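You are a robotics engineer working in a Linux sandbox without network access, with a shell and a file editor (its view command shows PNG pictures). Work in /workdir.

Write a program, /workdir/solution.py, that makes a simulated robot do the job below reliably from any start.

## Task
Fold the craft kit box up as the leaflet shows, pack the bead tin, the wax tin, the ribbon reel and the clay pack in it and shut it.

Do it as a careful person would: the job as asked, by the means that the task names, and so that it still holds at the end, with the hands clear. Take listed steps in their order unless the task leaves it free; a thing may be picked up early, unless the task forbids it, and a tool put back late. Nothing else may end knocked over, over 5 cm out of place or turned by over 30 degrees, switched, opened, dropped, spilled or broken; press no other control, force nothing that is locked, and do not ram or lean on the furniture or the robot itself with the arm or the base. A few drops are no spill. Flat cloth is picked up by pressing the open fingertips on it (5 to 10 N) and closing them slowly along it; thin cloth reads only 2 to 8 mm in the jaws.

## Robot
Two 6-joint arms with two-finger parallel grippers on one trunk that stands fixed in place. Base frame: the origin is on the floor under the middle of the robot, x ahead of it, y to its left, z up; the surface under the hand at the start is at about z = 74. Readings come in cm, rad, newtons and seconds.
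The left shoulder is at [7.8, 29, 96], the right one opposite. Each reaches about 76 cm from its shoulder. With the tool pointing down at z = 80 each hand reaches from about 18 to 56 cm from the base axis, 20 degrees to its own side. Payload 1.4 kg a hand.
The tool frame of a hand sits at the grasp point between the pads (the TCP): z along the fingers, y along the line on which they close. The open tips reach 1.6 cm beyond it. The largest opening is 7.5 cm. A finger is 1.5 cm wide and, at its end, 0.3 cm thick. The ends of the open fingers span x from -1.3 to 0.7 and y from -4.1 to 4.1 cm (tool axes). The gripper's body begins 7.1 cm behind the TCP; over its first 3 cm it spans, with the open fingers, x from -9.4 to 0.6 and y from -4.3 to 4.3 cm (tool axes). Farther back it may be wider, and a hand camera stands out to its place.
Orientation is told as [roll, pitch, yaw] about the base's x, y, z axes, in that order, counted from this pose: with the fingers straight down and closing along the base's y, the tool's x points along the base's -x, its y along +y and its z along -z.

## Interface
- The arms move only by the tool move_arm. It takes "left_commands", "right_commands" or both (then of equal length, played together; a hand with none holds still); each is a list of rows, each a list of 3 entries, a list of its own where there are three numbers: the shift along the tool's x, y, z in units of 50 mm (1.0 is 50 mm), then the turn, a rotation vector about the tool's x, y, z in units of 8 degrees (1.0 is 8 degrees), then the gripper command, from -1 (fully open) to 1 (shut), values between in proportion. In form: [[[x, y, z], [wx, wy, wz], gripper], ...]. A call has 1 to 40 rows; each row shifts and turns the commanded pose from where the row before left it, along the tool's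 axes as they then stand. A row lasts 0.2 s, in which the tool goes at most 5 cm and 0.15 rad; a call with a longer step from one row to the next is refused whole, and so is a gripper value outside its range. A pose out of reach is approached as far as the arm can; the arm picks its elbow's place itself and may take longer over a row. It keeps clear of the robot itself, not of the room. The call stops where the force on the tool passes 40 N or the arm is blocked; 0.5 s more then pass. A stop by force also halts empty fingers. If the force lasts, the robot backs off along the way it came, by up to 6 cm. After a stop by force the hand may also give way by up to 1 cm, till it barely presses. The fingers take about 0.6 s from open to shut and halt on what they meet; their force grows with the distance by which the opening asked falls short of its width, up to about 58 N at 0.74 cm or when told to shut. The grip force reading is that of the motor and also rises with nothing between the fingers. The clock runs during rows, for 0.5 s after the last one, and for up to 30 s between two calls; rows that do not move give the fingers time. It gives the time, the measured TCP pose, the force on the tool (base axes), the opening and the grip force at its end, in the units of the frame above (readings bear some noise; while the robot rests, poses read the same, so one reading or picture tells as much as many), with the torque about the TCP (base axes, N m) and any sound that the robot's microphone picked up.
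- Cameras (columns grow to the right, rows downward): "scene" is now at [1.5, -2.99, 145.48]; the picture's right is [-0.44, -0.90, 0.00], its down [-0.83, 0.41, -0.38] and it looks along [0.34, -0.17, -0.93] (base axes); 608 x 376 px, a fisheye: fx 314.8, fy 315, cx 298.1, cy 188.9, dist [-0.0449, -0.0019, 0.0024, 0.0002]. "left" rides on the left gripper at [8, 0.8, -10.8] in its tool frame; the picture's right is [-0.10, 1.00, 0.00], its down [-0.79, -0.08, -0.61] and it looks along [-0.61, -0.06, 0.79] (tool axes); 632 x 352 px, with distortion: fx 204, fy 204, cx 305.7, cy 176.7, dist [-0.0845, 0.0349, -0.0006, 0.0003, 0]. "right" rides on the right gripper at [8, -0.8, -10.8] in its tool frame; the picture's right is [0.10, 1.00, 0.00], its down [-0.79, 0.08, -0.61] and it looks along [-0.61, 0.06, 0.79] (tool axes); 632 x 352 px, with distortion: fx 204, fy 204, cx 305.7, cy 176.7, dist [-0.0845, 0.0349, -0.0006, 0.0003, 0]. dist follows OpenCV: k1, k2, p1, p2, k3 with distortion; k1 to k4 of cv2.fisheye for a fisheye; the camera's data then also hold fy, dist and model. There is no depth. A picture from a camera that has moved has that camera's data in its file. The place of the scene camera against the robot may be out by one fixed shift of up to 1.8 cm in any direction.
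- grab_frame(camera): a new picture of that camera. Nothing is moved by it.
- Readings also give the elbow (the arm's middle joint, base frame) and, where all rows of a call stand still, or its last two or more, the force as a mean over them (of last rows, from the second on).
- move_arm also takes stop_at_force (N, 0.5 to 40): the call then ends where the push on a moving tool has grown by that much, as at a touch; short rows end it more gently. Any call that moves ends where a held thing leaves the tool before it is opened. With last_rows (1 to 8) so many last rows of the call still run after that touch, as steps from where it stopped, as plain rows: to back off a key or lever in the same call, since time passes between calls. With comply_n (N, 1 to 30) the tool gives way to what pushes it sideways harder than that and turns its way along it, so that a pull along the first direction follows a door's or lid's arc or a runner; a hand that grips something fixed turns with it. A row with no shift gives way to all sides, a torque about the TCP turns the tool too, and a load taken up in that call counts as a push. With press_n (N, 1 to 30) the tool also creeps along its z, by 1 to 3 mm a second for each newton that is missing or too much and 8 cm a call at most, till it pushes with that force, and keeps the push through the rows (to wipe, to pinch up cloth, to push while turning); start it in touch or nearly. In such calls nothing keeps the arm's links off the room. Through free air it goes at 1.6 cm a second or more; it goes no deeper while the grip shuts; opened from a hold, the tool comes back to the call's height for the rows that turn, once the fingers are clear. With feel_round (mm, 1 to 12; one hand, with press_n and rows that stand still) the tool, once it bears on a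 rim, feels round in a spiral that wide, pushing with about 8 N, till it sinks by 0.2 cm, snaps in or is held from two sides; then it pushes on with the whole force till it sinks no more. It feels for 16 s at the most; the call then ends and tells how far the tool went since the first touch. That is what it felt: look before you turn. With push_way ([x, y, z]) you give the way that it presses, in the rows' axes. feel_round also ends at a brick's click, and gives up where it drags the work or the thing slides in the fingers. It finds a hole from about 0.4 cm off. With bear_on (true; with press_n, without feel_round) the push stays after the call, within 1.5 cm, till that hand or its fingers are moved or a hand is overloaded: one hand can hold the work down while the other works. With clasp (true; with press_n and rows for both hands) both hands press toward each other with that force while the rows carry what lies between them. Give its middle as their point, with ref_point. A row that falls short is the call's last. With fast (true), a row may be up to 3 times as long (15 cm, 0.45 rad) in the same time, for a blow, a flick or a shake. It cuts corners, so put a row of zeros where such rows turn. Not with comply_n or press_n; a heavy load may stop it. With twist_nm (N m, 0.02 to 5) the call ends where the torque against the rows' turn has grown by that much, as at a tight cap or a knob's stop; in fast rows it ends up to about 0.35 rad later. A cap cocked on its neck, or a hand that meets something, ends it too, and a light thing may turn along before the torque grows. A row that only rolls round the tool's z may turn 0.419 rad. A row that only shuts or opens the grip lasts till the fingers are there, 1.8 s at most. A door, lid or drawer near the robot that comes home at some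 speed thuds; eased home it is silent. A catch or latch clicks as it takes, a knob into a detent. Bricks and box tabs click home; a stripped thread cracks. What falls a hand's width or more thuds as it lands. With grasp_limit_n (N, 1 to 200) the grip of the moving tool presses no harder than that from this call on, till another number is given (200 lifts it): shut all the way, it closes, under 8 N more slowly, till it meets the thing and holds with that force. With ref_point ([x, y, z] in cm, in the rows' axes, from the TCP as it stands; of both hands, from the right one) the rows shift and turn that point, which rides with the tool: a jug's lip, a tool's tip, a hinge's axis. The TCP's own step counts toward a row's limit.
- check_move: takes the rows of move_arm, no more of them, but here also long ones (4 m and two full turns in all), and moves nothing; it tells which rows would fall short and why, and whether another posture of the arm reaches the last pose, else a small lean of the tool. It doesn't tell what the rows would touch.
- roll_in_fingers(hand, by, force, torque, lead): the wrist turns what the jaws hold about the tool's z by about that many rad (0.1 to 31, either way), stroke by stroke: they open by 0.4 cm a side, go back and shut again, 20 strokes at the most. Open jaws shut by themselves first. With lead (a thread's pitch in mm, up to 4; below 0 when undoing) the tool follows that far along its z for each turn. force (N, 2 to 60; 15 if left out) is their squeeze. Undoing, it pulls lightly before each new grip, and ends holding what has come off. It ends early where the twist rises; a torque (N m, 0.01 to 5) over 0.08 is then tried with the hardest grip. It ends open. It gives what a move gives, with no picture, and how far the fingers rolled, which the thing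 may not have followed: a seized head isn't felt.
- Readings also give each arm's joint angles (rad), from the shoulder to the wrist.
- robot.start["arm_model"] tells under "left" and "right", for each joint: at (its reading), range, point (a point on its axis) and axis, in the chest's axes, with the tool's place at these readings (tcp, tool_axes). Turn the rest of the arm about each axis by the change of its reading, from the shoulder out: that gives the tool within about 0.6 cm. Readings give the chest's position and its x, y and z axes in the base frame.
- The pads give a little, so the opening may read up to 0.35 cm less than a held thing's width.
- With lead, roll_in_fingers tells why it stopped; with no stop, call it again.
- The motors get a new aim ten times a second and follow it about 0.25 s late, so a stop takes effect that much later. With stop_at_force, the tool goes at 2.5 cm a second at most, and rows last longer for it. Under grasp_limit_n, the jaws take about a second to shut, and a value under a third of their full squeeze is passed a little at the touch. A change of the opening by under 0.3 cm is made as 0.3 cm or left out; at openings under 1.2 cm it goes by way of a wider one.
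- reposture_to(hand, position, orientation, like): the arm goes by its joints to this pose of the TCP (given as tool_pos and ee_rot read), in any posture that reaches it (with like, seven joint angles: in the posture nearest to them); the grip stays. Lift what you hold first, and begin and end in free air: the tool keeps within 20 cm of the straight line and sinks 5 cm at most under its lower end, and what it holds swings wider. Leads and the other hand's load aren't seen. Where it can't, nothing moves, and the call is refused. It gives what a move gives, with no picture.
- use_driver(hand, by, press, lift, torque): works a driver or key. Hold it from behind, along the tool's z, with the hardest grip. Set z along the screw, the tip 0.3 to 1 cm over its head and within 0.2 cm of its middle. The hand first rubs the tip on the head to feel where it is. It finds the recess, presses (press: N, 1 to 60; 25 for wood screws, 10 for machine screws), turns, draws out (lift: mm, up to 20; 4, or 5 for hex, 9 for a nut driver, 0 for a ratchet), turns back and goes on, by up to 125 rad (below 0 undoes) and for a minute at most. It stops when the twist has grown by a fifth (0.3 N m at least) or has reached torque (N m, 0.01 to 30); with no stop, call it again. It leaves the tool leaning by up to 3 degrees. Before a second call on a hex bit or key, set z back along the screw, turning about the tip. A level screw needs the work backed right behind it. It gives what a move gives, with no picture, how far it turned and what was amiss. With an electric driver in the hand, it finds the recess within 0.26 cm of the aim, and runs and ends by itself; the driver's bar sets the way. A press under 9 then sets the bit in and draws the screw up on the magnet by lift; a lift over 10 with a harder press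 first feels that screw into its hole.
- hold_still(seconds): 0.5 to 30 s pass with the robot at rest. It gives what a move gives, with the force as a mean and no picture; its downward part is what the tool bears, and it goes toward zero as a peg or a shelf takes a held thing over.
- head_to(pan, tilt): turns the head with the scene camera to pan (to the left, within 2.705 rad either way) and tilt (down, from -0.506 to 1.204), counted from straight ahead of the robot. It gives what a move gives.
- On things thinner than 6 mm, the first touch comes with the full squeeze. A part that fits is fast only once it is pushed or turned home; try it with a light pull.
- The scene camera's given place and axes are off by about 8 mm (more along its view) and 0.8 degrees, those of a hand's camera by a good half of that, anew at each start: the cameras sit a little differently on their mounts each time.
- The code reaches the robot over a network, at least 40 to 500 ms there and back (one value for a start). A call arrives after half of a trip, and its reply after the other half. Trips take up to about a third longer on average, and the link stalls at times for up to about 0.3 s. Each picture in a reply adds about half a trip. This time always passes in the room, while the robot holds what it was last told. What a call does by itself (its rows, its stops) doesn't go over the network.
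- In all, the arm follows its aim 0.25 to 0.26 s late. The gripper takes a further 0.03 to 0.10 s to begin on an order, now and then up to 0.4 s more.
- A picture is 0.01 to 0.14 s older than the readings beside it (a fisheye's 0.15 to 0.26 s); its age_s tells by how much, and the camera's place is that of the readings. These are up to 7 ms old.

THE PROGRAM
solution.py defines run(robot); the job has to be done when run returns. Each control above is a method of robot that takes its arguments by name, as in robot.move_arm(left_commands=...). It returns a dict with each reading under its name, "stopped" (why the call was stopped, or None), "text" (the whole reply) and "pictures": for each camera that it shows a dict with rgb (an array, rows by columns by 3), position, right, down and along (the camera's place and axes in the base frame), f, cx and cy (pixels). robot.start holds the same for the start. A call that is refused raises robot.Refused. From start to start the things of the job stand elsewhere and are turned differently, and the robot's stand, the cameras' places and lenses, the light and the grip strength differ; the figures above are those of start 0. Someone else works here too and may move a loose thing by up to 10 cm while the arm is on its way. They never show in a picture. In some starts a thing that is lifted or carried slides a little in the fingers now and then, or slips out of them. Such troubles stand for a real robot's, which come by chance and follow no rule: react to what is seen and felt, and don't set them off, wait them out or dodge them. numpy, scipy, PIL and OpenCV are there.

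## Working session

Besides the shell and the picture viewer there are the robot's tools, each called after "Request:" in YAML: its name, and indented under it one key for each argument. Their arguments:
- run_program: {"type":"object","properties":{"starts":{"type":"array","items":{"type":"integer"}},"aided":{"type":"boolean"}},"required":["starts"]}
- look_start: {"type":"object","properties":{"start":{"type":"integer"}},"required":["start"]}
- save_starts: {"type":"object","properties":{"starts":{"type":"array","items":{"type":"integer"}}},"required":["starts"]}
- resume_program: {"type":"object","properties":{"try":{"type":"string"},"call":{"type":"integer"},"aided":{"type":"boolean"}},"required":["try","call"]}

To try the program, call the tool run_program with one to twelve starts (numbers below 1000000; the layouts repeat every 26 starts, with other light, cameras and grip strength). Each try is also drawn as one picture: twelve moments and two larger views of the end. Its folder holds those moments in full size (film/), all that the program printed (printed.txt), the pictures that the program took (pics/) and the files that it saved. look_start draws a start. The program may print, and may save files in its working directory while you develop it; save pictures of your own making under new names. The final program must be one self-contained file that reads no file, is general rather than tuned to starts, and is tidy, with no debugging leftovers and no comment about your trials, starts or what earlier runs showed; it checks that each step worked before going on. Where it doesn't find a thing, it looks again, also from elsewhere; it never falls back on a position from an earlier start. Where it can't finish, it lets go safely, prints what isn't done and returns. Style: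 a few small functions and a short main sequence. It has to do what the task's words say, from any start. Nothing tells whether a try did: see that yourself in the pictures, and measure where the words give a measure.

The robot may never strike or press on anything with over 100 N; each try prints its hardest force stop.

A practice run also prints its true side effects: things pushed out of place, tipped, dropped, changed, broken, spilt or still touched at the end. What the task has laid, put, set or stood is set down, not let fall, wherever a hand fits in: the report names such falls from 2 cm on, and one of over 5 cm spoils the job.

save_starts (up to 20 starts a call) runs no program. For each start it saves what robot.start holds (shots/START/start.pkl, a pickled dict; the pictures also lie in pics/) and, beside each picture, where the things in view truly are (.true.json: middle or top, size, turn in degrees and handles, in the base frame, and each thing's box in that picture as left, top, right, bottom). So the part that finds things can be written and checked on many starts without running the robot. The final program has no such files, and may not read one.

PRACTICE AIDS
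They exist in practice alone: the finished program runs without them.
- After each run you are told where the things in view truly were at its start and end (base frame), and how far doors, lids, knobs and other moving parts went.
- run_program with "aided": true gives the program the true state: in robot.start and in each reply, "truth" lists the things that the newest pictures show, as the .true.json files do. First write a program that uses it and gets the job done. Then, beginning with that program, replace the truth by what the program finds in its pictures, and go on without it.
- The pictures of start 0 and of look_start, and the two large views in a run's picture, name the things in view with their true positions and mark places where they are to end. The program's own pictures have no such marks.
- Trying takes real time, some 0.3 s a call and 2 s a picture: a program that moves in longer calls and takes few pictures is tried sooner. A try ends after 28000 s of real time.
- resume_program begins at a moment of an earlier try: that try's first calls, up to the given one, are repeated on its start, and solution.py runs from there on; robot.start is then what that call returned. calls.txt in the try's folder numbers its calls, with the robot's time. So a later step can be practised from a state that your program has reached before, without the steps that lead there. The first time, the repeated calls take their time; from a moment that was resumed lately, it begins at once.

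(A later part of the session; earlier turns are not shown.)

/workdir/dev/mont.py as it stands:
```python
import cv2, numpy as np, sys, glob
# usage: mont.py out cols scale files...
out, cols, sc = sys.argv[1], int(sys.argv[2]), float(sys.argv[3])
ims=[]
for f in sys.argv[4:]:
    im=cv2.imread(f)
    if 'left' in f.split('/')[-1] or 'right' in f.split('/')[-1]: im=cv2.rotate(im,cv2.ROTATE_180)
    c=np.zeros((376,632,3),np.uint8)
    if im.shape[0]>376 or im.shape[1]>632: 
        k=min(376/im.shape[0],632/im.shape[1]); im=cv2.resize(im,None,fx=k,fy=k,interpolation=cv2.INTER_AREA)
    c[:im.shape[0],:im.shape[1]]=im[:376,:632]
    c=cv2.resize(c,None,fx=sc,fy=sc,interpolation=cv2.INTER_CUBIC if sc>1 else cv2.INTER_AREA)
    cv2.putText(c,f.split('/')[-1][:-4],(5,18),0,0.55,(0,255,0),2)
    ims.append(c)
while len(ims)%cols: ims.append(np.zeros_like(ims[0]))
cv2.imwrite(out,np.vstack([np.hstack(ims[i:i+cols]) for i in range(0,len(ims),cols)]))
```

```bash
cd /workdir; grep -E '^(rep|mv|down|up|stop) ' runs/005_start0/printed.txt | cut -c1-175
```

```text
rep      t 1.2 cmd [ 32. -20.  84.] err [-1.18 -0.06 -0.32] [-0.78  3.79 -0.49] F [1.8, 0.3, -0.3] None M [0.01, 0.03, 0.0] w 7.5 None
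mv       t 2.8 cmd [ 32. -20.  84.] err [-0.24  0.23 -0.3 ] [ 0.12  1.32 -0.12] F [1.1, 0.5, 1.1] [1.05, 0.43, -0.28] M [-0.03, 0.01, -0.01] w 0.0 None
mv       t 3.8 cmd [ 32.  -20.   84.2] err [-0.26  0.22 -0.46] [ 0.12  1.32 -0.12] F [0.5, 0.0, -0.4] None M [0.01, -0.01, 0.01] w 0.0 None
mv       t 4.8 cmd [ 32.  -20.   84.4] err [-0.22  0.23 -0.57] [ 0.12  1.09 -0.06] F [-0.6, 0.9, -0.2] None M [0.03, 0.06, 0.0] w 0.0 None
mv       t 5.8 cmd [ 32.  -20.   84.6] err [-0.24  0.19 -0.68] [ 0.12  1.09 -0.06] F [0.6, 0.9, -0.2] None M [0.01, -0.03, -0.01] w 0.0 None
mv       t 6.8 cmd [ 32.  -20.   84.8] err [-0.33  0.17 -0.74] [ 0.12  1.32 -0.12] F [1.1, 0.1, -0.8] None M [0.03, 0.0, -0.02] w 0.0 None
mv       t 7.8 cmd [ 32. -20.  85.] err [-0.52  0.11 -0.83] [ 0.    1.6  -0.11] F [-0.7, 0.6, -1.0] None M [0.01, -0.03, -0.04] w 0.0 None
mv       t 8.8 cmd [ 32.  -20.   84.8] err [-0.5   0.11 -0.64] [ 0.    1.6  -0.23] F [0.5, 0.6, -0.9] None M [-0.01, -0.02, -0.04] w 0.0 None
mv       t 9.7 cmd [ 32.  -20.   84.6] err [-0.45  0.12 -0.44] [ 0.    1.49 -0.17] F [0.2, 0.0, -0.6] None M [0.0, 0.05, -0.03] w 0.0 None
mv       t 10.8 cmd [ 32.  -20.   84.4] err [-0.41  0.13 -0.25] [ 0.    1.43 -0.17] F [1.2, 0.0, 0.9] None M [0.0, 0.06, -0.01] w 0.0 None
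mv       t 11.8 cmd [ 32.  -20.   84.2] err [-0.31  0.16 -0.11] [ 0.12  1.09 -0.23] F [1.3, 0.8, 0.1] None M [0.0, 0.0, -0.01] w 0.0 None
mv       t 12.7 cmd [ 32. -20.  84.] err [-0.14  0.22  0.06] [ 0.29  0.69 -0.23] F [0.3, 0.3, 0.5] None M [0.02, 0.04, 0.01] w 0.0 None
mv       t 13.7 cmd [ 32.2 -20.   84. ] err [-0.32  0.19  0.06] [ 0.29  0.69 -0.23] F [0.1, 0.2, 0.1] None M [-0.02, -0.03, -0.03] w 0.0 None
mv       t 14.6 cmd [ 32.4 -20.   84. ] err [-0.48  0.11  0.05] [ 0.23  0.69 -0.29] F [-0.2, 0.6, -0.2] None M [0.02, 0.03, -0.02] w 0.0 None
mv       t 15.6 cmd [ 32.6 -20.   84. ] err [-0.62  0.08  0.08] [ 0.29  0.69 -0.4 ] F [-1.0, -0.1, 0.8] None M [0.01, -0.01, 0.0] w 0.0 None
mv       t 16.6 cmd [ 32.8 -20.   84. ] err [-0.47  0.09  0.16] [ 0.4   0.29 -0.4 ] F [-0.3, 0.3, -0.6] None M [0.0, -0.01, 0.0] w 0.0 None
mv       t 17.5 cmd [ 33. -20.  84.] err [-0.37  0.16  0.12] [ 0.4   0.23 -0.4 ] F [-1.4, -0.2, 0.1] None M [0.02, 0.0, 0.0] w 0.0 None
mv       t 18.5 cmd [ 32.8 -20.   84. ] err [-0.16  0.17  0.13] [ 0.4   0.11 -0.29] F [-0.1, -0.2, -0.3] None M [0.0, -0.02, 0.0] w 0.0 None
mv       t 19.4 cmd [ 32.6 -20.   84. ] err [0.04 0.17 0.14] [ 0.46  0.11 -0.29] F [-0.1, 0.5, 0.6] None M [0.03, 0.01, -0.03] w 0.0 None
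mv       t 20.4 cmd [ 32.4 -20.   84. ] err [0.24 0.19 0.14] [ 0.46  0.11 -0.29] F [0.5, 0.7, 0.3] None M [0.01, -0.01, -0.02] w 0.0 None
mv       t 21.4 cmd [ 32.2 -20.   84. ] err [ 0.06  0.12 -0.03] [ 0.29  0.63 -0.29] F [0.6, 0.1, 1.0] None M [-0.01, 0.06, 0.02] w 0.0 None
mv       t 22.3 cmd [ 32. -20.  84.] err [ 0.1   0.09 -0.13] [ 0.17  0.92 -0.17] F [1.2, 0.9, -0.5] None M [0.01, 0.02, -0.02] w 0.0 None
mv       t 23.3 cmd [ 32.  -19.8  84. ] err [ 0.02 -0.06 -0.16] [ 0.17  0.92 -0.12] F [1.0, 0.2, -0.4] None M [-0.01, 0.03, 0.01] w 0.0 None
mv       t 24.3 cmd [ 32.  -19.6  84. ] err [-0.01 -0.15 -0.15] [0.17 0.92 0.11] F [0.9, 0.7, -0.3] None M [0.0, 0.03, 0.0] w 0.0 None
mv       t 25.3 cmd [ 32.  -19.4  84. ] err [-0.1  -0.13 -0.13] [0.17 0.92 0.17] F [1.6, 0.1, 0.1] None M [0.0, 0.03, 0.02] w 0.0 None
mv       t 26.2 cmd [ 32.  -19.2  84. ] err [-0.15 -0.23 -0.15] [0.17 0.92 0.11] F [1.1, -0.6, -0.3] None M [-0.01, 0.0, 0.03] w 0.0 None
mv       t 27.2 cmd [ 32. -19.  84.] err [-0.22 -0.25 -0.15] [0.17 0.97 0.17] F [0.4, -0.3, 0.5] None M [0.03, 0.0, 0.02] w 0.0 None
mv       t 28.2 cmd [ 32.  -19.2  84. ] err [-0.2  -0.08 -0.14] [0.17 0.97 0.11] F [0.0, -0.4, 0.3] None M [0.02, 0.01, -0.01] w 0.0 None
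mv       t 29.2 cmd [ 32.  -19.4  84. ] err [-0.16  0.1  -0.15] [ 0.17  0.92 -0.  ] F [0.9, 0.8, -0.4] None M [0.01, 0.06, -0.01] w 0.0 None
mv       t 30.1 cmd [ 32.  -19.6  84. ] err [-0.12  0.22 -0.14] [ 0.17  0.92 -0.12] F [0.8, 0.3, 0.4] None M [0.01, 0.0, 0.01] w 0.0 None
mv       t 31.2 cmd [ 32.  -19.8  84. ] err [-0.11  0.3  -0.12] [ 0.17  0.92 -0.29] F [1.1, -0.2, 0.7] None M [0.0, -0.03, -0.02] w 0.0 None
mv       t 32.1 cmd [ 32. -20.  84.] err [-0.08  0.28 -0.18] [ 0.12  1.03 -0.4 ] F [0.8, 0.0, 0.6] None M [0.01, 0.02, -0.02] w 0.0 None
mv       t 33.3 cmd [ 32. -20.  88.] err [-0.04  0.29 -0.68] [ 0.4   0.29 -0.4 ] F [-0.6, 0.3, -0.7] None M [0.05, 0.0, 0.01] w 0.0 None
mv       t 34.3 cmd [ 32. -20.  88.] err [-0.37  0.17 -0.59] [ 0.12  1.09 -0.4 ] F [0.0, 0.3, -1.1] [-0.65, 0.11, -0.4] M [0.04, -0.01, 0.0] w 0.0 None
mv       t 35.4 cmd [ 32. -20.  84.] err [-0.3   0.21  0.54] [ 0.29  0.57 -0.4 ] F [0.1, 0.0, 0.8] None M [0.02, 0.01, 0.0] w 0.0 None
mv       t 36.4 cmd [ 32. -20.  84.] err [0.06 0.33 0.46] [ 0.57 -0.23 -0.4 ] F [0.4, -0.4, 1.2] [-0.32, 0.48, 0.39] M [-0.02, 0.01, 0.01] w 0.0 None
mv       t 37.6 cmd [ 36. -20.  84.] err [-0.01  0.41  0.25] [ 0.8  -1.09 -0.51] F [-1.0, 0.0, 0.8] None M [0.02, -0.02, -0.01] w 0.0 None
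mv       t 38.6 cmd [ 36. -20.  84.] err [-0.31  0.31  0.22] [ 0.57 -0.29 -0.29] F [-2.2, -0.5, 0.3] [-1.66, -0.24, 0.12] M [-0.01, -0.01, -0.02] w 0.0 None
mv       t 39.8 cmd [ 32. -20.  84.] err [-0.36 -0.05 -0.15] [-0.12  1.78  0.29] F [0.5, 0.5, -0.8] None M [-0.01, 0.03, 0.04] w 0.0 None
mv       t 40.8 cmd [ 32. -20.  84.] err [-0.09  0.04 -0.21] [0.11 1.09 0.23] F [1.1, 0.0, -1.1] [1.21, 0.18, -0.36] M [-0.01, 0.04, -0.02] w 0.0 None
mv       t 41.9 cmd [ 32. -16.  84.] err [-0.1  -0.16  0.18] [ 0.69 -0.28  0.92] F [-1.7, -0.1, 0.1] None M [-0.03, -0.01, 0.0] w 0.0 None
mv       t 42.9 cmd [ 32. -16.  84.] err [-0.12 -0.1   0.13] [ 0.63 -0.17  0.29] F [-1.7, -0.6, 0.0] [-1.57, -0.75, -0.03] M [0.02, 0.0, 0.01] w 0.0 None
mv       t 44.1 cmd [ 32. -20.  84.] err [-0.08  0.24 -0.34] [ 0.01  1.32 -1.09] F [1.0, 0.0, -0.3] None M [-0.01, 0.01, -0.03] w 0.0 None
mv       t 45.1 cmd [ 32. -20.  84.] err [-0.04  0.18 -0.29] [ 0.12  1.2  -0.63] F [0.4, 0.7, -1.0] [1.2, 0.6, -0.05] M [-0.01, 0.03, -0.03] w 0.0 None
mv       t 46.2 cmd [ 32. -20.  78.] err [-0.54  0.1   0.45] [ 0.12  1.09 -0.52] F [0.2, 0.8, 1.2] None M [0.02, -0.01, -0.02] w 0.0 None
down     t 47.6 cmd [ 32.  -20.   77.5] err [0.23 0.36 0.57] [ 0.69 -0.63 -0.4 ] F [-0.1, 0.8, 1.0] [-0.29, -0.37, 0.48] M [0.03, 0.04, 0.0] w 0.0 None
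down     t 49.0 cmd [ 32. -20.  77.] err [0.21 0.32 0.52] [ 0.68 -0.75 -0.51] F [-0.2, -0.2, 0.4] [0.11, 0.14, 0.39] M [0.01, 0.02, 0.0] w 0.0 None
down     t 50.3 cmd [ 32.  -20.   76.5] err [0.23 0.28 0.47] [ 0.68 -0.63 -0.51] F [0.3, 0.3, 0.2] [0.01, -0.21, 0.81] M [0.01, 0.04, -0.05] w 0.0 None
down     t 51.7 cmd [ 32. -20.  76.] err [0.31 0.33 0.47] [ 0.68 -0.75 -0.51] F [-0.1, 0.7, 0.0] [0.35, 0.15, 0.25] M [0.0, 0.05, -0.04] w 0.0 None
down     t 53.1 cmd [ 32.  -20.   75.5] err [0.4  0.33 0.53] [ 0.68 -0.75 -0.51] F [-0.2, -0.1, 0.3] [-0.04, 0.0, 0.73] M [0.03, 0.0, -0.02] w 0.0 None
down     t 54.5 cmd [ 32. -20.  75.] err [0.4  0.33 0.62] [ 0.68 -0.75 -0.51] F [0.7, -1.2, 0.4] [-0.17, 0.05, 0.93] M [-0.03, 0.02, -0.02] w 0.0 None
down     t 55.9 cmd [ 32.  -20.   74.5] err [0.41 0.37 1.02] [ 0.68 -0.8  -0.4 ] F [0.5, -0.2, 5.9] [0.21, -0.26, 5.58] M [0.0, -0.02, -0.06] w 0.0 None
down     t 57.2 cmd [ 32. -20.  74.] err [0.4  0.38 1.48] [ 0.68 -0.8  -0.4 ] F [-1.5, -1.1, 9.9] [-0.35, -0.5, 9.59] M [-0.04, -0.05, 0.04] w 0.0 None
down     t 58.6 cmd [ 32.  -20.   73.5] err [0.4  0.36 1.93] [ 0.68 -0.8  -0.4 ] F [-1.1, 0.4, 16.3] [-0.9, -0.92, 14.69] M [0.0, -0.11, -0.02] w 0.0 None
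down     t 60.0 cmd [ 32. -20.  73.] err [0.41 0.36 2.4 ] [ 0.63 -0.58 -0.4 ] F [-1.1, -1.0, 20.4] [-1.73, -1.47, 20.19] M [-0.06, -0.14, -0.01] w 0.0 None
down     t 61.3 cmd [ 32.  -20.   72.5] err [0.39 0.38 2.88] [ 0.57 -0.4  -0.4 ] F [-1.5, -0.7, 23.1] [-1.45, -1.32, 23.56] M [-0.02, -0.16, -0.02] w 0.0 None
down     t 62.7 cmd [ 32. -20.  72.] err [0.41 0.37 3.36] [ 0.52 -0.   -0.4 ] F [-0.7, -1.3, 26.5] [-1.38, -1.1, 26.55] M [-0.05, -0.19, 0.0] w 0.0 None
down     t 64.1 cmd [ 32.  -20.   71.5] err [0.43 0.37 3.8 ] [ 0.4   0.23 -0.4 ] F [-1.0, -1.8, 30.3] [-1.54, -1.9, 30.78] M [-0.1, -0.19, -0.02] w 0.0 None
down     t 65.4 cmd [ 32. -20.  71.] err [0.25 0.26 4.03] [ 0.46  0.92 -0.4 ] F [-1.0, -1.1, 34.0] [-1.65, -1.69, 33.32] M [-0.02, -0.25, -0.08] w 0.0 None
up       t 67.2 cmd [ 32.  -20.   71.5] err [0.41 0.33 3.78] [ 0.57  0.51 -0.29] F [-1.0, -2.1, 31.1] [-1.77, -1.27, 31.67] M [-0.03, -0.24, -0.02] w 0.0 None
up       t 68.6 cmd [ 32. -20.  72.] err [0.45 0.34 3.35] [ 0.69  0.4  -0.4 ] F [-0.6, -0.8, 28.2] [-1.36, -1.42, 28.66] M [-0.03, -0.16, -0.01] w 0.0 None
up       t 70.0 cmd [ 32.  -20.   72.5] err [0.44 0.39 2.9 ] [ 0.69  0.4  -0.29] F [0.0, -0.3, 24.9] [-0.12, -0.38, 24.81] M [-0.05, -0.15, -0.01] w 0.0 None
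up       t 71.3 cmd [ 32. -20.  73.] err [0.44 0.38 2.44] [ 0.69  0.28 -0.29] F [0.0, -0.1, 20.7] [0.61, 0.34, 20.42] M [-0.09, -0.11, 0.0] w 0.0 None
up       t 72.7 cmd [ 32.  -20.   73.5] err [0.41 0.43 1.97] [ 0.8   0.23 -0.23] F [0.3, -0.1, 16.2] [1.06, -0.25, 17.17] M [-0.04, -0.09, -0.01] w 0.0 None
up       t 74.1 cmd [ 32. -20.  74.] err [0.44 0.38 1.51] [ 0.8   0.11 -0.29] F [0.8, 0.7, 12.9] [1.24, -0.05, 13.51] M [-0.03, -0.05, -0.04] w 0.0 None
up       t 75.4 cmd [ 32.  -20.   74.5] err [0.42 0.42 1.03] [ 0.8  -0.   -0.17] F [0.7, -0.5, 9.5] [1.42, 0.23, 10.11] M [0.02, -0.02, 0.01] w 0.0 None
up       t 76.8 cmd [ 32. -20.  75.] err [0.44 0.38 0.56] [ 0.92 -0.   -0.29] F [1.2, 0.4, 6.6] [1.48, 0.88, 7.12] M [0.02, -0.09, 0.01] w 0.0 None
up       t 78.2 cmd [ 32.  -20.   75.5] err [0.45 0.36 0.09] [ 0.92 -0.12 -0.29] F [2.0, 0.6, 3.4] [1.63, 1.08, 3.82] M [0.0, -0.01, 0.04] w 0.0 None
up       t 79.5 cmd [ 32. -20.  76.] err [ 0.37  0.34 -0.37] [ 0.92 -0.   -0.29] F [1.3, 0.8, -0.6] [1.72, 1.07, 0.24] M [0.03, -0.03, 0.02] w 0.0 None
up       t 81.0 cmd [ 32.  -20.   76.5] err [ 0.02  0.21 -0.54] [ 0.63  0.51 -0.29] F [0.0, -0.4, -0.8] [0.74, 0.37, -0.45] M [0.02, 0.0, -0.02] w 0.0 None
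up       t 82.3 cmd [ 32. -20.  77.] err [-0.14  0.13 -0.56] [ 0.4   0.8  -0.29] F [-0.1, 0.6, -1.1] [1.02, 0.47, -0.54] M [0.05, -0.02, -0.05] w 0.0 None
up       t 83.7 cmd [ 32.  -20.   77.5] err [-0.28  0.09 -0.57] [ 0.4   1.03 -0.29] F [0.4, 0.2, -1.1] [0.64, 0.29, -0.77] M [0.0, 0.01, 0.0] w 0.0 None
up       t 85.1 cmd [ 32. -20.  78.] err [-0.46  0.04 -0.63] [ 0.29  1.2  -0.29] F [-0.2, -1.0, -0.9] [0.65, 0.54, -1.13] M [0.04, -0.02, -0.02] w 0.0 None
stop     t 87.5 cmd [ 32. -20.  70.] err [0.3  0.32 5.59] [ 0.92 -0.29 -0.28] F [0.5, 0.0, 2.9] None M [-0.05, -0.05, 0.01] w 0.0 stopped in row 8 (right hand): the force on t
mv       t 88.9 cmd [ 32.3  -19.68  75.59] err [-0.01  0.    0.  ] [0. 0. 0.] F [0.1, 0.4, 1.2] [-0.29, 0.16, 1.22] M [-0.01, -0.02, 0.05] w 0.0 None
mv       t 89.9 cmd [ 32.3  -19.68  78.59] err [-0.23 -0.06 -0.84] [-0.11  0.23 -0.  ] F [-0.2, -0.2, -0.9] None M [-0.02, -0.03, 0.03] w 0.0 None
```

```bash
cd /workdir
cat > dev/kin.py <<'EOF'
import numpy as np, pickle
from scipy.spatial.transform import Rotation as Rot
np.set_printoptions(precision=2, suppress=True, linewidth=200)
def rodr(a, t):
    K = np.array([[0, -a[2], a[1]], [a[2], 0, -a[0]], [-a[1], a[0], 0]])
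    return np.eye(3) + np.sin(t) * K + (1 - np.cos(t)) * K @ K
class Kin:
    def __init__(s, m, chest=(0,0,96)):
        k = [0, 1, 3, 4, 5, 6]
        s.at = np.array(m['at'])[k]; s.rng = np.array(m['range'])[k]
        s.pt = np.array(m['point'])[k] + chest; s.ax = np.array(m['axis'])[k]; s.ax /= np.linalg.norm(s.ax, axis=1)[:, None]
        s.tcp = np.array(m['tcp']) + chest; s.R = Rot.from_matrix(np.array(m['tool_axes']).T).as_matrix()
    def fk(s, q):
        R = np.eye(3); t = np.zeros(3); P = []; A = []
        for i in range(6):
            P.append(R @ s.pt[i] + t); A.append(R @ s.ax[i])
            Q = rodr(s.ax[i], q[i] - s.at[i]); t = t + R @ (s.pt[i] - Q @ s.pt[i]); R = R @ Q
        return R @ s.tcp + t, R @ s.R, np.array(P), np.array(A)
    def jac(s, q):
        p, R, P, A = s.fk(q)
        return np.vstack([np.cross(A, p - P).T, A.T])
    def ik(s, p, R, q=None, n=40):
        q = np.array([0, .6, 1.6, .8, 1.57, 0]) if q is None else q.copy()
        for i in range(n):
            p0, R0, P, A = s.fk(q)
            e = np.r_[p - p0, 20 * Rot.from_matrix(R @ R0.T).as_rotvec()]
            if np.linalg.norm(e) < .02: break
            J = np.vstack([np.cross(A, p0 - P).T, 20 * A.T])
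            d = np.linalg.solve(J.T @ J + 1.0 * np.eye(6), J.T @ e)
            q = np.clip(q + d * min(1, .5 / np.abs(d).max()), s.rng[:, 0], s.rng[:, 1])
        return q, np.linalg.norm(e)
R0 = np.diag([-1., 1., -1.])
def rot_of(rpy): return Rot.from_euler('xyz', rpy).as_matrix() @ R0
if __name__ == '__main__':
    d = pickle.load(open('/workdir/shots/0/start.pkl', 'rb'))
    K = {h: Kin(d['arm_model'][h]) for h in ['left', 'right']}
    print(K['left'].fk(np.array([0.311, 1.162, 0.325, 1.438, 1.581, 0.176]))[0], '[54.42, 13.8, 90.09]')
    print(K['right'].fk(np.array([0.316, 0.539, 2.126, 0.468, 1.557, 0.323]))[0], '[32.3, -19.68, 75.59]')
    p, R, P, A = K['left'].fk(np.array([0, .5, 1.5, 1.14, 1.571, 0])); print(p, R, P, sep='\n')
    # reach by pitch at z=75.6
    for z in [75.6, 80, 90]:
      for pit in [-60, -45, -30, -15, 0, 15, 30, 45, 60]:
        ok = []
        for r in np.arange(6, 80, 1.):
            q, e = K['left'].ik(np.array([6 + r, 30, z]), rot_of([0, np.radians(pit), 0]))
            if e < .1 and q[2] > .35: ok.append(r)
        print(z, pit, (min(ok), max(ok)) if ok else None)
    J = K['right'].jac(np.array([0.316, 0.539, 2.126, 0.468, 1.557, 0.323]))[:3] / 100
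    print(np.linalg.inv(J @ np.diag(1 / np.array([80, 80, 80, 10, 10, 10.])) @ J.T) / 100)
EOF
python3 dev/kin.py
```

```text
[54.43 13.8  90.12] [54.42, 13.8, 90.09]
[ 32.26 -19.71  75.6 ] [32.3, -19.68, 75.59]
[41.07 30.   90.4 ]
[[-1.  0.  0.]
 [ 0.  1.  0.]
 [-0.  0. -1.]]
[[  6.    30.    91.91]
 [  8.    30.    96.  ]
 [ 20.66  30.   119.16]
 [ 45.43  29.99 114.43]
 [ 49.4   30.   107.04]
 [ 45.45  29.99 103.5 ]]
75.6 -60 (np.float64(32.0), np.float64(71.0))
75.6 -45 (np.float64(25.0), np.float64(67.0))
75.6 -30 (np.float64(19.0), np.float64(61.0))
75.6 -15 (np.float64(12.0), np.float64(55.0))
75.6 0 (np.float64(6.0), np.float64(49.0))
75.6 15 (np.float64(6.0), np.float64(42.0))
75.6 30 (np.float64(6.0), np.float64(35.0))
75.6 45 (np.float64(6.0), np.float64(28.0))
75.6 60 (np.float64(6.0), np.float64(21.0))
80 -60 (np.float64(30.0), np.float64(72.0))
80 -45 (np.float64(24.0), np.float64(67.0))
80 -30 (np.float64(15.0), np.float64(61.0))
80 -15 (np.float64(6.0), np.float64(54.0))
80 0 (np.float64(6.0), np.float64(48.0))
80 15 (np.float64(6.0), np.float64(42.0))
80 30 (np.float64(6.0), np.float64(34.0))
80 45 (np.float64(6.0), np.float64(26.0))
80 60 (np.float64(6.0), np.float64(19.0))
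90 -60 (np.float64(18.0), np.float64(71.0))
90 -45 (np.float64(11.0), np.float64(65.0))
90 -30 (np.float64(6.0), np.float64(58.0))
90 -15 (np.float64(6.0), np.float64(52.0))
90 0 (np.float64(6.0), np.float64(45.0))
90 15 (np.float64(6.0), np.float64(36.0))
90 30 (np.float64(6.0), np.float64(26.0))
90 45 (np.float64(6.0), np.float64(18.0))
90 60 (np.float64(6.0), np.float64(11.0))
[[ 1.3  -0.4  -0.18]
 [-0.4   2.47 -0.67]
 [-0.18 -0.67  8.33]]
```

```bash
cd /workdir/dev; cat > base1.py <<'EOF'
import numpy as np, cv2, pickle, time
from scipy.spatial.transform import Rotation as Rot
np.set_printoptions(precision=2, suppress=True, linewidth=200)
R0 = np.diag([-1., 1., -1.])
TABLE = 74.0
def rot_of(rpy): return Rot.from_euler('xyz', rpy).as_matrix() @ R0
def rpy_of(R): return Rot.from_matrix(R @ R0).as_euler('xyz')
def rx(d): return Rot.from_euler('x', d, degrees=True).as_matrix()
def ry(d): return Rot.from_euler('y', d, degrees=True).as_matrix()
def rz(d): return Rot.from_euler('z', d, degrees=True).as_matrix()
def A(*a): return np.array(a, float)
def rodr(a, t):
    K = np.array([[0, -a[2], a[1]], [a[2], 0, -a[0]], [-a[1], a[0], 0]])
    return np.eye(3) + np.sin(t) * K + (1 - np.cos(t)) * K @ K
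TIP = A(-0.3, 0, 1.6)
SHORT = {'front wall': 'F', 'wall top': 'T', 'inner wall': 'I', 'right side': 'RS', 'left side': 'LS', 'right front ear': 'rfe', 'left front ear': 'lfe',
         'right back ear': 'rbe', 'left back ear': 'lbe', 'back wall': 'B', 'lid': 'L', 'left lid wing': 'lw', 'right lid wing': 'rw'}
class Dev:
    def __init__(s, robot):
        s.robot = robot; s.r = robot.start; s.T = {}
        s.cmd = {h: s.pose(h) for h in ('left', 'right')}
        s.g = {h: 1 - 2 * s.r[h + '_gripper_width'] / 7.5 for h in ('left', 'right')}
        s.note(s.r)
    def note(s, r):
        for t in r.get('truth', []): s.T[t['name']] = t
        if 'craft kit box' in s.T:
            b = s.T['craft kit box']; s.c = A(b['centre'][0], b['centre'][1], TABLE); s.B = rz(b['yaw'] + 90)
    def pose(s, h): return np.array(s.r[h + '_tool_pos'], float), rot_of(s.r[h + '_ee_rot'])
    def tip(s, h, off=TIP):
        p, R = s.pose(h); return s.B.T @ (p + R @ off - s.c)
    def W(s, tip, Rb, off=TIP):
        R = s.B @ Rb @ R0
        return s.c + s.B @ np.array(tip, float) - R @ off, R
    def rows(s, h, pts, step, turn):
        p, R = s.cmd[h]; g = s.g[h]; out = []
        for pt in pts:
            p1, R1 = pt[0], pt[1]; g1 = pt[2] if len(pt) > 2 else g
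            w = Rot.from_matrix(R.T @ R1).as_rotvec(); d = p1 - p
            n = max(1, int(np.ceil(max(np.linalg.norm(d) / step, np.linalg.norm(w) / turn))))
            for i in range(n):
                out.append([[float(x) for x in R.T @ d / n / 5.0], [float(x) for x in w / n / np.radians(8)], float(np.clip(g + (g1 - g) * (i + 1) / n, -1, 1))])
                R = R @ Rot.from_rotvec(w / n).as_matrix()
            p, R, g = p1, R1, g1
        s.cmd[h] = (p, R); s.g[h] = g
        return out
    def go(s, h, pts, step=3.0, turn=0.12, still=0, tag='', **kw):
        p0, Ra = s.cmd[h]
        rows = s.rows(h, pts, step, turn) + [[[0, 0, 0], [0, 0, 0], float(np.clip(s.g[h], -1, 1))]] * still
        for i in range(0, len(rows), 40):
            s.r = s.robot.move_arm(**{h + '_commands': rows[i:i + 40]}, **kw)
            if s.r['stopped']:
                print('   STOP', s.r['stopped'])
                d = s.cmd[h][0] - p0
                if len(pts) == 1 and np.linalg.norm(d) > 1e-6 and 'row\'s line' in s.r['stopped']:
                    d /= np.linalg.norm(d); s.cmd[h] = (p0 + d * (d @ (s.pose(h)[0] - p0)), s.cmd[h][1])
                else: s.cmd[h] = s.pose(h)
                break
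        s.note(s.r); s.log(h, tag)
    def shift(s, h, d, **kw):
        p, R = s.cmd[h]; s.go(h, [(p + s.B @ np.array(d, float), R)], **kw)
    def grip(s, h, width, **kw):
        p, R = s.cmd[h]; s.go(h, [(p, R, 1 - 2 * width / 7.5)], **kw)
    def sync(s, h):
        p, R = s.pose(h)
        s.r = s.robot.reposture_to(hand=h, position=[float(x) for x in p], orientation=[float(x) for x in rpy_of(R)]); s.cmd[h] = (p, R)
    def log(s, h, tag=''):
        r = s.r; p, R = s.pose(h); pc, Rc = s.cmd[h]
        F = r.get(h + '_mean force') or r[h + '_ft_force']
        snd = [l for l in r['text'].split('\n') if 'sound' in l or 'heard' in l]
        print('%-7s t%.0f %s tip %s lag %s F %s w%.1f |' % (tag, r['time_s'], h[0], s.tip(h), s.B.T @ (pc + Rc @ TIP - p - R @ TIP), np.round(s.B.T @ np.array(F), 1), r[h + '_gripper_width']), s.state(), *snd)
    def state(s):
        b = s.T.get('craft kit box')
        if not b: return ''
        o = 'box %.1f %.1f %.1f y%d t%d ' % (*b['centre'], b['yaw'] + 90, b['tilt'])
        return o + ' '.join('%s%d' % (SHORT.get(n[14:], n[14:]), round(t['now'])) for n, t in s.T.items() if 'now' in t and abs(t['now']) >= .5)
    def pic(s, *cams):
        for c in cams:
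            x = s.robot.grab_frame(camera=c); s.note(x)
        return x['pictures'][c]
EOF
cat > e4.py <<'EOF'
def run(robot):
    D = Dev(robot)
    robot.head_to(pan=0.25, tilt=1.1)
    L, R = 'left', 'right'
    HL = rx(15)
    D.go(L, [D.W([0, 3, 8], HL) + (1,)])
    D.go(L, [D.W([0, 3, -1.2], HL)], step=1.5, tag='hold', still=2)
    OR = rx(25)
    D.go(R, [D.W([0, -16, 12], OR) + (1,)])
    D.go(R, [D.W([0, -15.5, 2], OR)])
    D.go(R, [D.W([0, -15.5, -0.9], OR)], step=1, still=2, tag='table')
    D.pic('scene', 'right', 'left')
    for v in [-14.5, -13.5, -12.5, -11.5]:
        D.go(R, [D.W([0, v, -0.5], OR)], step=.5, still=2, tag='push')
    D.pic('right')
    for a in [0, 10, 20, 30, 45, 60, 75, 90]:
        t = np.radians(a); rad = 3.0
        D.go(R, [D.W([0, -8.65 - rad * np.cos(t), 0.3 + (rad + .6) * np.sin(t)], OR)], step=.5, still=2, tag='arc%d' % a)
        if a in (20, 60, 90): D.pic('right')
    D.pic('scene', 'left')
    D.go(R, [D.W([0, -15, 4], OR)], step=1, still=2, tag='back')
    for i in range(3):
        D.r = robot.hold_still(seconds=3); D.note(D.r); D.log(R, 'wait')
    D.pic('scene', 'right'); D.log(R, 'pic')
    for v in [-9, -8, -7, -6, -5]:
        D.go(R, [D.W([0, v, 3], OR)], step=1, still=3, tag='in')
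        D.go(R, [D.W([0, -14, 3], OR)], step=1, still=3, tag='out')
    D.pic('scene', 'right')
EOF
cat base1.py e4.py > ../solution.py
```

```text
(no output)
```

Request:
run_program:
  starts: [0]
  aided: true

```text
start 0: the program ran to its end; ended at 77 s after 45 calls; force stops 0; side effects: kit box is still touched; picture: runs/006_start0/film.png
truly, at the start (base frame, cm): craft kit box middle [37.7, 16.8, 74.1], turned -98.0 degrees; bead tin middle [58.1, -12.1, 75.3], turned 171.0 degrees; craft kit box inside top [37.9, 16.8, 74.3], turned -98.0 degrees; wax tin middle [48.6, -10.6, 75.3], turned 171.0 degrees; ribbon reel middle [56.5, -21.6, 75.3], turned 171.0 degrees; clay pack middle [47.0, -20.1, 75.3], turned 171.0 degrees; craft kit box front wall middle [27.7, 18.3, 74.1], turned to -0.0 degrees (shut 90.0, open 0.0); craft kit box wall top middle [25.0, 18.6, 74.1], turned to -0.0 degrees (shut 90.0, open 0.0); craft kit box right front ear middle [26.0, 7.3, 74.1], turned to -0.0 degrees (shut 90.0, open 0.0); craft kit box inner wall middle [22.3, 19.0, 74.1], turned to -0.0 degrees (shut 90.0, open 0.0); craft kit box right side middle [36.2, 5.9, 74.1], turned to 0.0 degrees (shut 90.0, open 0.0); supplies tray middle [52.6, -16.1, 74.5], turned 171.0 degrees; craft kit box left front ear middle [29.1, 29.2, 74.1], turned to -0.0 degrees (shut 90.0, open 0.0); craft kit box left side middle [39.3, 27.8, 74.1], turned to 0.0 degrees (shut 90.0, open 0.0); craft kit box back wall middle [47.7, 15.4, 74.1], turned to -0.0 degrees (shut 90.0, open 0.0); craft kit box right back ear middle [46.1, 4.5, 74.1], turned to 0.0 degrees (shut 90.0, open 0.0)
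truly, at the end (base frame, cm): craft kit box middle [37.7, 16.9, 74.1], turned -98.0 degrees; bead tin middle [58.1, -12.1, 75.3], turned 171.0 degrees; craft kit box inside top [37.9, 16.9, 74.3], turned -98.0 degrees; ribbon reel middle [56.5, -21.6, 75.3], turned 171.0 degrees; clay pack middle [47.0, -20.1, 75.3], turned 171.0 degrees; craft kit box right side middle [36.2, 6.0, 74.1], turned to 0.0 degrees (shut 90.0, open 0.0); craft kit box left side middle [39.3, 27.9, 74.1], turned to 0.0 degrees (shut 90.0, open 0.0); craft kit box front wall middle [27.7, 18.3, 74.1], turned to -0.0 degrees (shut 90.0, open 0.0); craft kit box back wall middle [47.7, 15.5, 74.1], turned to 0.0 degrees (shut 90.0, open 0.0); craft kit box right front ear middle [26.0, 7.4, 74.2], turned to 0.0 degrees (shut 90.0, open 0.0); craft kit box right back ear middle [46.1, 4.6, 74.2], turned to 0.0 degrees (shut 90.0, open 0.0); craft kit box wall top middle [25.0, 18.7, 74.2], turned to -0.0 degrees (shut 90.0, open 0.0); craft kit box left front ear middle [29.1, 29.3, 74.2], turned to 0.0 degrees (shut 90.0, open 0.0); craft kit box left back ear middle [49.2, 26.5, 74.1], turned to 0.0 degrees (shut 90.0, open 0.0); craft kit box inner wall middle [22.4, 19.1, 74.2], turned to -0.0 degrees (shut 90.0, open 0.0); craft kit box lid middle [57.2, 14.2, 74.1], turned to -0.0 degrees (shut 90.0, open 0.0)
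truly, parts that move: craft kit box front wall turns from 90 (shut) to 0 (open) degrees: -0 at the start, -0 to -0 on the way, -0 at the end; craft kit box wall top turns from 90 (shut) to 0 (open) degrees: -0 at the start, -0 to -0 on the way, -0 at the end; craft kit box right front ear turns from 90 (shut) to 0 (open) degrees: -0 at the start, -0 to -0 on the way, 0 at the end; craft kit box inner wall turns from 90 (shut) to 0 (open) degrees: -0 at the start, -0 to -0 on the way, -0 at the end; craft kit box right side turns from 90 (shut) to 0 (open) degrees: 0 at the start, 0 to 0 on the way, 0 at the end; craft kit box left front ear turns from 90 (shut) to 0 (open) degrees: -0 at the start, -0 to -0 on the way, 0 at the end; craft kit box left side turns from 90 (shut) to 0 (open) degrees: 0 at the start, 0 to 0 on the way, 0 at the end; craft kit box back wall turns from 90 (shut) to 0 (open) degrees: -0 at the start, -0 to -0 on the way, 0 at the end
.39] lag [-0.46  1.39  0.53] F [ 0.9 -3.6  1.9] w0.0 | box 37.7 16.9 74.1 y-8 t0 
arc20   t25 r tip [  0.11 -13.02   0.4 ] lag [-0.11  1.55  1.13] F [ 0.4 -3.1  0.5] w0.0 | box 37.7 16.9 74.1 y-8 t0 
arc30   t27 r tip [ -0.48 -12.97   0.53] lag [0.48 1.72 1.57] F [-0.5 -2.8 -0.3] w0.0 | box 37.7 16.9 74.1 y-8 t0 
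arc45   t28 r tip [ -0.21 -11.85   1.33] lag [0.21 1.08 1.52] F [-0.5 -0.4 -0.5] w0.0 | box 37.7 16.9 74.1 y-8 t0 
arc60   t30 r tip [ -0.17 -10.99   2.04] lag [0.17 0.84 1.38] F [-0.  -0.3 -0.6] w0.0 | box 37.7 16.9 74.1 y-8 t0 
arc75   t32 r tip [ -0.08 -10.05   2.85] lag [0.08 0.63 0.93] F [-0.3 -0.5 -0.2] w0.0 | box 37.7 16.9 74.1 y-8 t0 
arc90   t34 r tip [ 0.11 -8.98  3.77] lag [-0.11  0.33  0.13] F [-0.9 -1.1 -0.3] w0.0 | box 37.7 16.9 74.1 y-8 t0 
back    t37 r tip [ -0.26 -15.29   3.03] lag [0.26 0.29 0.97] F [ 0.8  1.  -0.3] w0.0 | box 37.7 16.9 74.1 y-8 t0 
wait    t41 r tip [ -0.26 -15.31   3.04] lag [0.26 0.31 0.96] F [ 1.1  1.1 -0.6] w0.0 | box 37.7 16.9 74.1 y-8 t0 
wait    t45 r tip [ -0.27 -15.33   3.05] lag [0.27 0.33 0.95] F [ 1.1  1.3 -0.7] w0.0 | box 37.7 16.9 74.1 y-8 t0 
wait    t49 r tip [ -0.27 -15.34   3.06] lag [0.27 0.34 0.94] F [ 1.   1.1 -0.6] w0.0 | box 37.7 16.9 74.1 y-8 t0 
pic     t49 r tip [ -0.27 -15.34   3.06] lag [0.27 0.34 0.94] F [ 1.   1.1 -0.6] w0.0 | box 37.7 16.9 74.1 y-8 t0 
in      t52 r tip [ 0.09 -9.06  3.71] lag [-0.09  0.06 -0.71] F [-1.1 -1.5  0.8] w0.0 | box 37.7 16.9 74.1 y-8 t0 
out     t54 r tip [ -0.21 -14.38   1.99] lag [0.21 0.38 1.01] F [ 1.4  1.2 -0.4] w0.0 | box 37.7 16.9 74.1 y-8 t0 
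in      t57 r tip [ 0.06 -7.98  3.83] lag [-0.06 -0.02 -0.83] F [-1.1 -1.4  0.4] w0.0 | box 37.7 16.9 74.1 y-8 t0 
out     t60 r tip [ -0.26 -14.37   1.93] lag [0.26 0.37 1.07] F [ 0.9  1.2 -0.7] w0.0 | box 37.7 16.9 74.1 y-8 t0 
in      t62 r tip [-0.05 -6.97  3.78] lag [ 0.05 -0.03 -0.78] F [-1.1 -1.7  0.3] w0.0 | box 37.7 16.9 74.1 y-8 t0 
out     t65 r tip [ -0.23 -14.36   1.99] lag [0.23 0.36 1.01] F [ 1.   1.  -0.4] w0.0 | box 37.7 16.9 74.1 y-8 t0 
in      t68 r tip [ 0.13 -6.94  3.84] lag [-0.13  0.94 -0.84] F [-1.7 -2.   0.9] w0.0 | box 37.7 16.9 74.1 y-8 t0 
out     t70 r tip [ -0.27 -15.21   1.94] lag [0.27 1.21 1.06] F [ 1.3  1.2 -0.6] w0.0 | box 37.7 16.9 74.1 y-8 t0 
in      t73 r tip [ 0.11 -6.85  3.75] lag [-0.11  1.85 -0.75] F [-1.5 -2.3  0.6] w0.0 | box 37.7 16.9 74.1 y-8 t0 
out     t76 r tip [ -0.19 -16.3    2.04] lag [0.19 2.3  0.96] F [ 1.4  1.3 -0.8] w0.0 | box 37.7 16.9 74.1 y-8 t0
```

```bash
cd /workdir; d=$(ls -d runs/* | tail -1); echo $d; cat $d/printed.txt | cut -c1-200; python3 dev/mont.py tmp/a.png 3 1 $(ls $d/pics/*.png | grep -v 000_)
```

```text
runs/006_start0
        t4 l tip [-0.77  2.68  8.22] lag [ 0.77  0.32 -0.22] F [-1.5 -0.7 -0.3] w0.0 | box 37.7 16.8 74.1 y-8 t0 
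hold    t6 l tip [0.22 2.56 0.22] lag [-0.22  0.44 -1.42] F [-0.4 -1.   4.4] w0.0 | box 37.7 16.8 74.1 y-8 t0 
        t8 r tip [  0.02 -16.73  12.69] lag [-0.02  0.73 -0.69] F [0.4 1.7 0.8] w0.0 | box 37.7 16.8 74.1 y-8 t0 
        t10 r tip [  0.14 -15.99   2.57] lag [-0.14  0.49 -0.57] F [-0.5 -0.2 -0.8] w0.0 | box 37.7 16.8 74.1 y-8 t0 
table   t12 r tip [  0.49 -15.65   0.25] lag [-0.49  0.15 -1.15] F [-0.3 -3.4  5.4] w0.0 | box 37.7 16.8 74.1 y-8 t0 
push    t15 r tip [  0.46 -15.24   0.3 ] lag [-0.46  0.74 -0.8 ] F [-0.5 -3.8  3.5] w0.0 | box 37.7 16.8 74.1 y-8 t0 
push    t16 r tip [  0.5  -14.22   0.33] lag [-0.5   0.72 -0.83] F [-0.6 -3.3  4. ] w0.0 | box 37.7 16.8 74.1 y-8 t0 
push    t18 r tip [  0.47 -13.12   0.32] lag [-0.45  0.52 -0.82] F [-0.6 -3.2  3. ] w0.0 | box 37.7 16.9 74.1 y-8 t0 
push    t20 r tip [  0.42 -13.04   0.29] lag [-0.42  1.54 -0.79] F [-0.5 -6.1  5.3] w0.0 | box 37.7 16.9 74.1 y-8 t0 
arc0    t22 r tip [  0.45 -13.     0.36] lag [-0.45  1.35 -0.06] F [ 0.2 -4.9  3.3] w0.0 | box 37.7 16.9 74.1 y-8 t0 
arc10   t23 r tip [  0.46 -12.99   0.39] lag [-0.46  1.39  0.53] F [ 0.9 -3.6  1.9] w0.0 | box 37.7 16.9 74.1 y-8 t0 
arc20   t25 r tip [  0.11 -13.02   0.4 ] lag [-0.11  1.55  1.13] F [ 0.4 -3.1  0.5] w0.0 | box 37.7 16.9 74.1 y-8 t0 
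arc30   t27 r tip [ -0.48 -12.97   0.53] lag [0.48 1.72 1.57] F [-0.5 -2.8 -0.3] w0.0 | box 37.7 16.9 74.1 y-8 t0 
arc45   t28 r tip [ -0.21 -11.85   1.33] lag [0.21 1.08 1.52] F [-0.5 -0.4 -0.5] w0.0 | box 37.7 16.9 74.1 y-8 t0 
arc60   t30 r tip [ -0.17 -10.99   2.04] lag [0.17 0.84 1.38] F [-0.  -0.3 -0.6] w0.0 | box 37.7 16.9 74.1 y-8 t0 
arc75   t32 r tip [ -0.08 -10.05   2.85] lag [0.08 0.63 0.93] F [-0.3 -0.5 -0.2] w0.0 | box 37.7 16.9 74.1 y-8 t0 
arc90   t34 r tip [ 0.11 -8.98  3.77] lag [-0.11  0.33  0.13] F [-0.9 -1.1 -0.3] w0.0 | box 37.7 16.9 74.1 y-8 t0 
back    t37 r tip [ -0.26 -15.29   3.03] lag [0.26 0.29 0.97] F [ 0.8  1.  -0.3] w0.0 | box 37.7 16.9 74.1 y-8 t0 
wait    t41 r tip [ -0.26 -15.31   3.04] lag [0.26 0.31 0.96] F [ 1.1  1.1 -0.6] w0.0 | box 37.7 16.9 74.1 y-8 t0 
wait    t45 r tip [ -0.27 -15.33   3.05] lag [0.27 0.33 0.95] F [ 1.1  1.3 -0.7] w0.0 | box 37.7 16.9 74.1 y-8 t0 
wait    t49 r tip [ -0.27 -15.34   3.06] lag [0.27 0.34 0.94] F [ 1.   1.1 -0.6] w0.0 | box 37.7 16.9 74.1 y-8 t0 
pic     t49 r tip [ -0.27 -15.34   3.06] lag [0.27 0.34 0.94] F [ 1.   1.1 -0.6] w0.0 | box 37.7 16.9 74.1 y-8 t0 
in      t52 r tip [ 0.09 -9.06  3.71] lag [-0.09  0.06 -0.71] F [-1.1 -1.5  0.8] w0.0 | box 37.7 16.9 74.1 y-8 t0 
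out     t54 r tip [ -0.21 -14.38   1.99] lag [0.21 0.38 1.01] F [ 1.4  1.2 -0.4] w0.0 | box 37.7 16.9 74.1 y-8 t0 
in      t57 r tip [ 0.06 -7.98  3.83] lag [-0.06 -0.02 -0.83] F [-1.1 -1.4  0.4] w0.0 | box 37.7 16.9 74.1 y-8 t0 
out     t60 r tip [ -0.26 -14.37   1.93] lag [0.26 0.37 1.07] F [ 0.9  1.2 -0.7] w0.0 | box 37.7 16.9 74.1 y-8 t0 
in      t62 r tip [-0.05 -6.97  3.78] lag [ 0.05 -0.03 -0.78] F [-1.1 -1.7  0.3] w0.0 | box 37.7 16.9 74.1 y-8 t0 
out     t65 r tip [ -0.23 -14.36   1.99] lag [0.23 0.36 1.01] F [ 1.   1.  -0.4] w0.0 | box 37.7 16.9 74.1 y-8 t0 
in      t68 r tip [ 0.13 -6.94  3.84] lag [-0.13  0.94 -0.84] F [-1.7 -2.   0.9] w0.0 | box 37.7 16.9 74.1 y-8 t0 
out     t70 r tip [ -0.27 -15.21   1.94] lag [0.27 1.21 1.06] F [ 1.3  1.2 -0.6] w0.0 | box 37.7 16.9 74.1 y-8 t0 
in      t73 r tip [ 0.11 -6.85  3.75] lag [-0.11  1.85 -0.75] F [-1.5 -2.3  0.6] w0.0 | box 37.7 16.9 74.1 y-8 t0 
out     t76 r tip [ -0.19 -16.3    2.04] lag [0.19 2.3  0.96] F [ 1.4  1.3 -0.8] w0.0 | box 37.7 16.9 74.1 y-8 t0 
```

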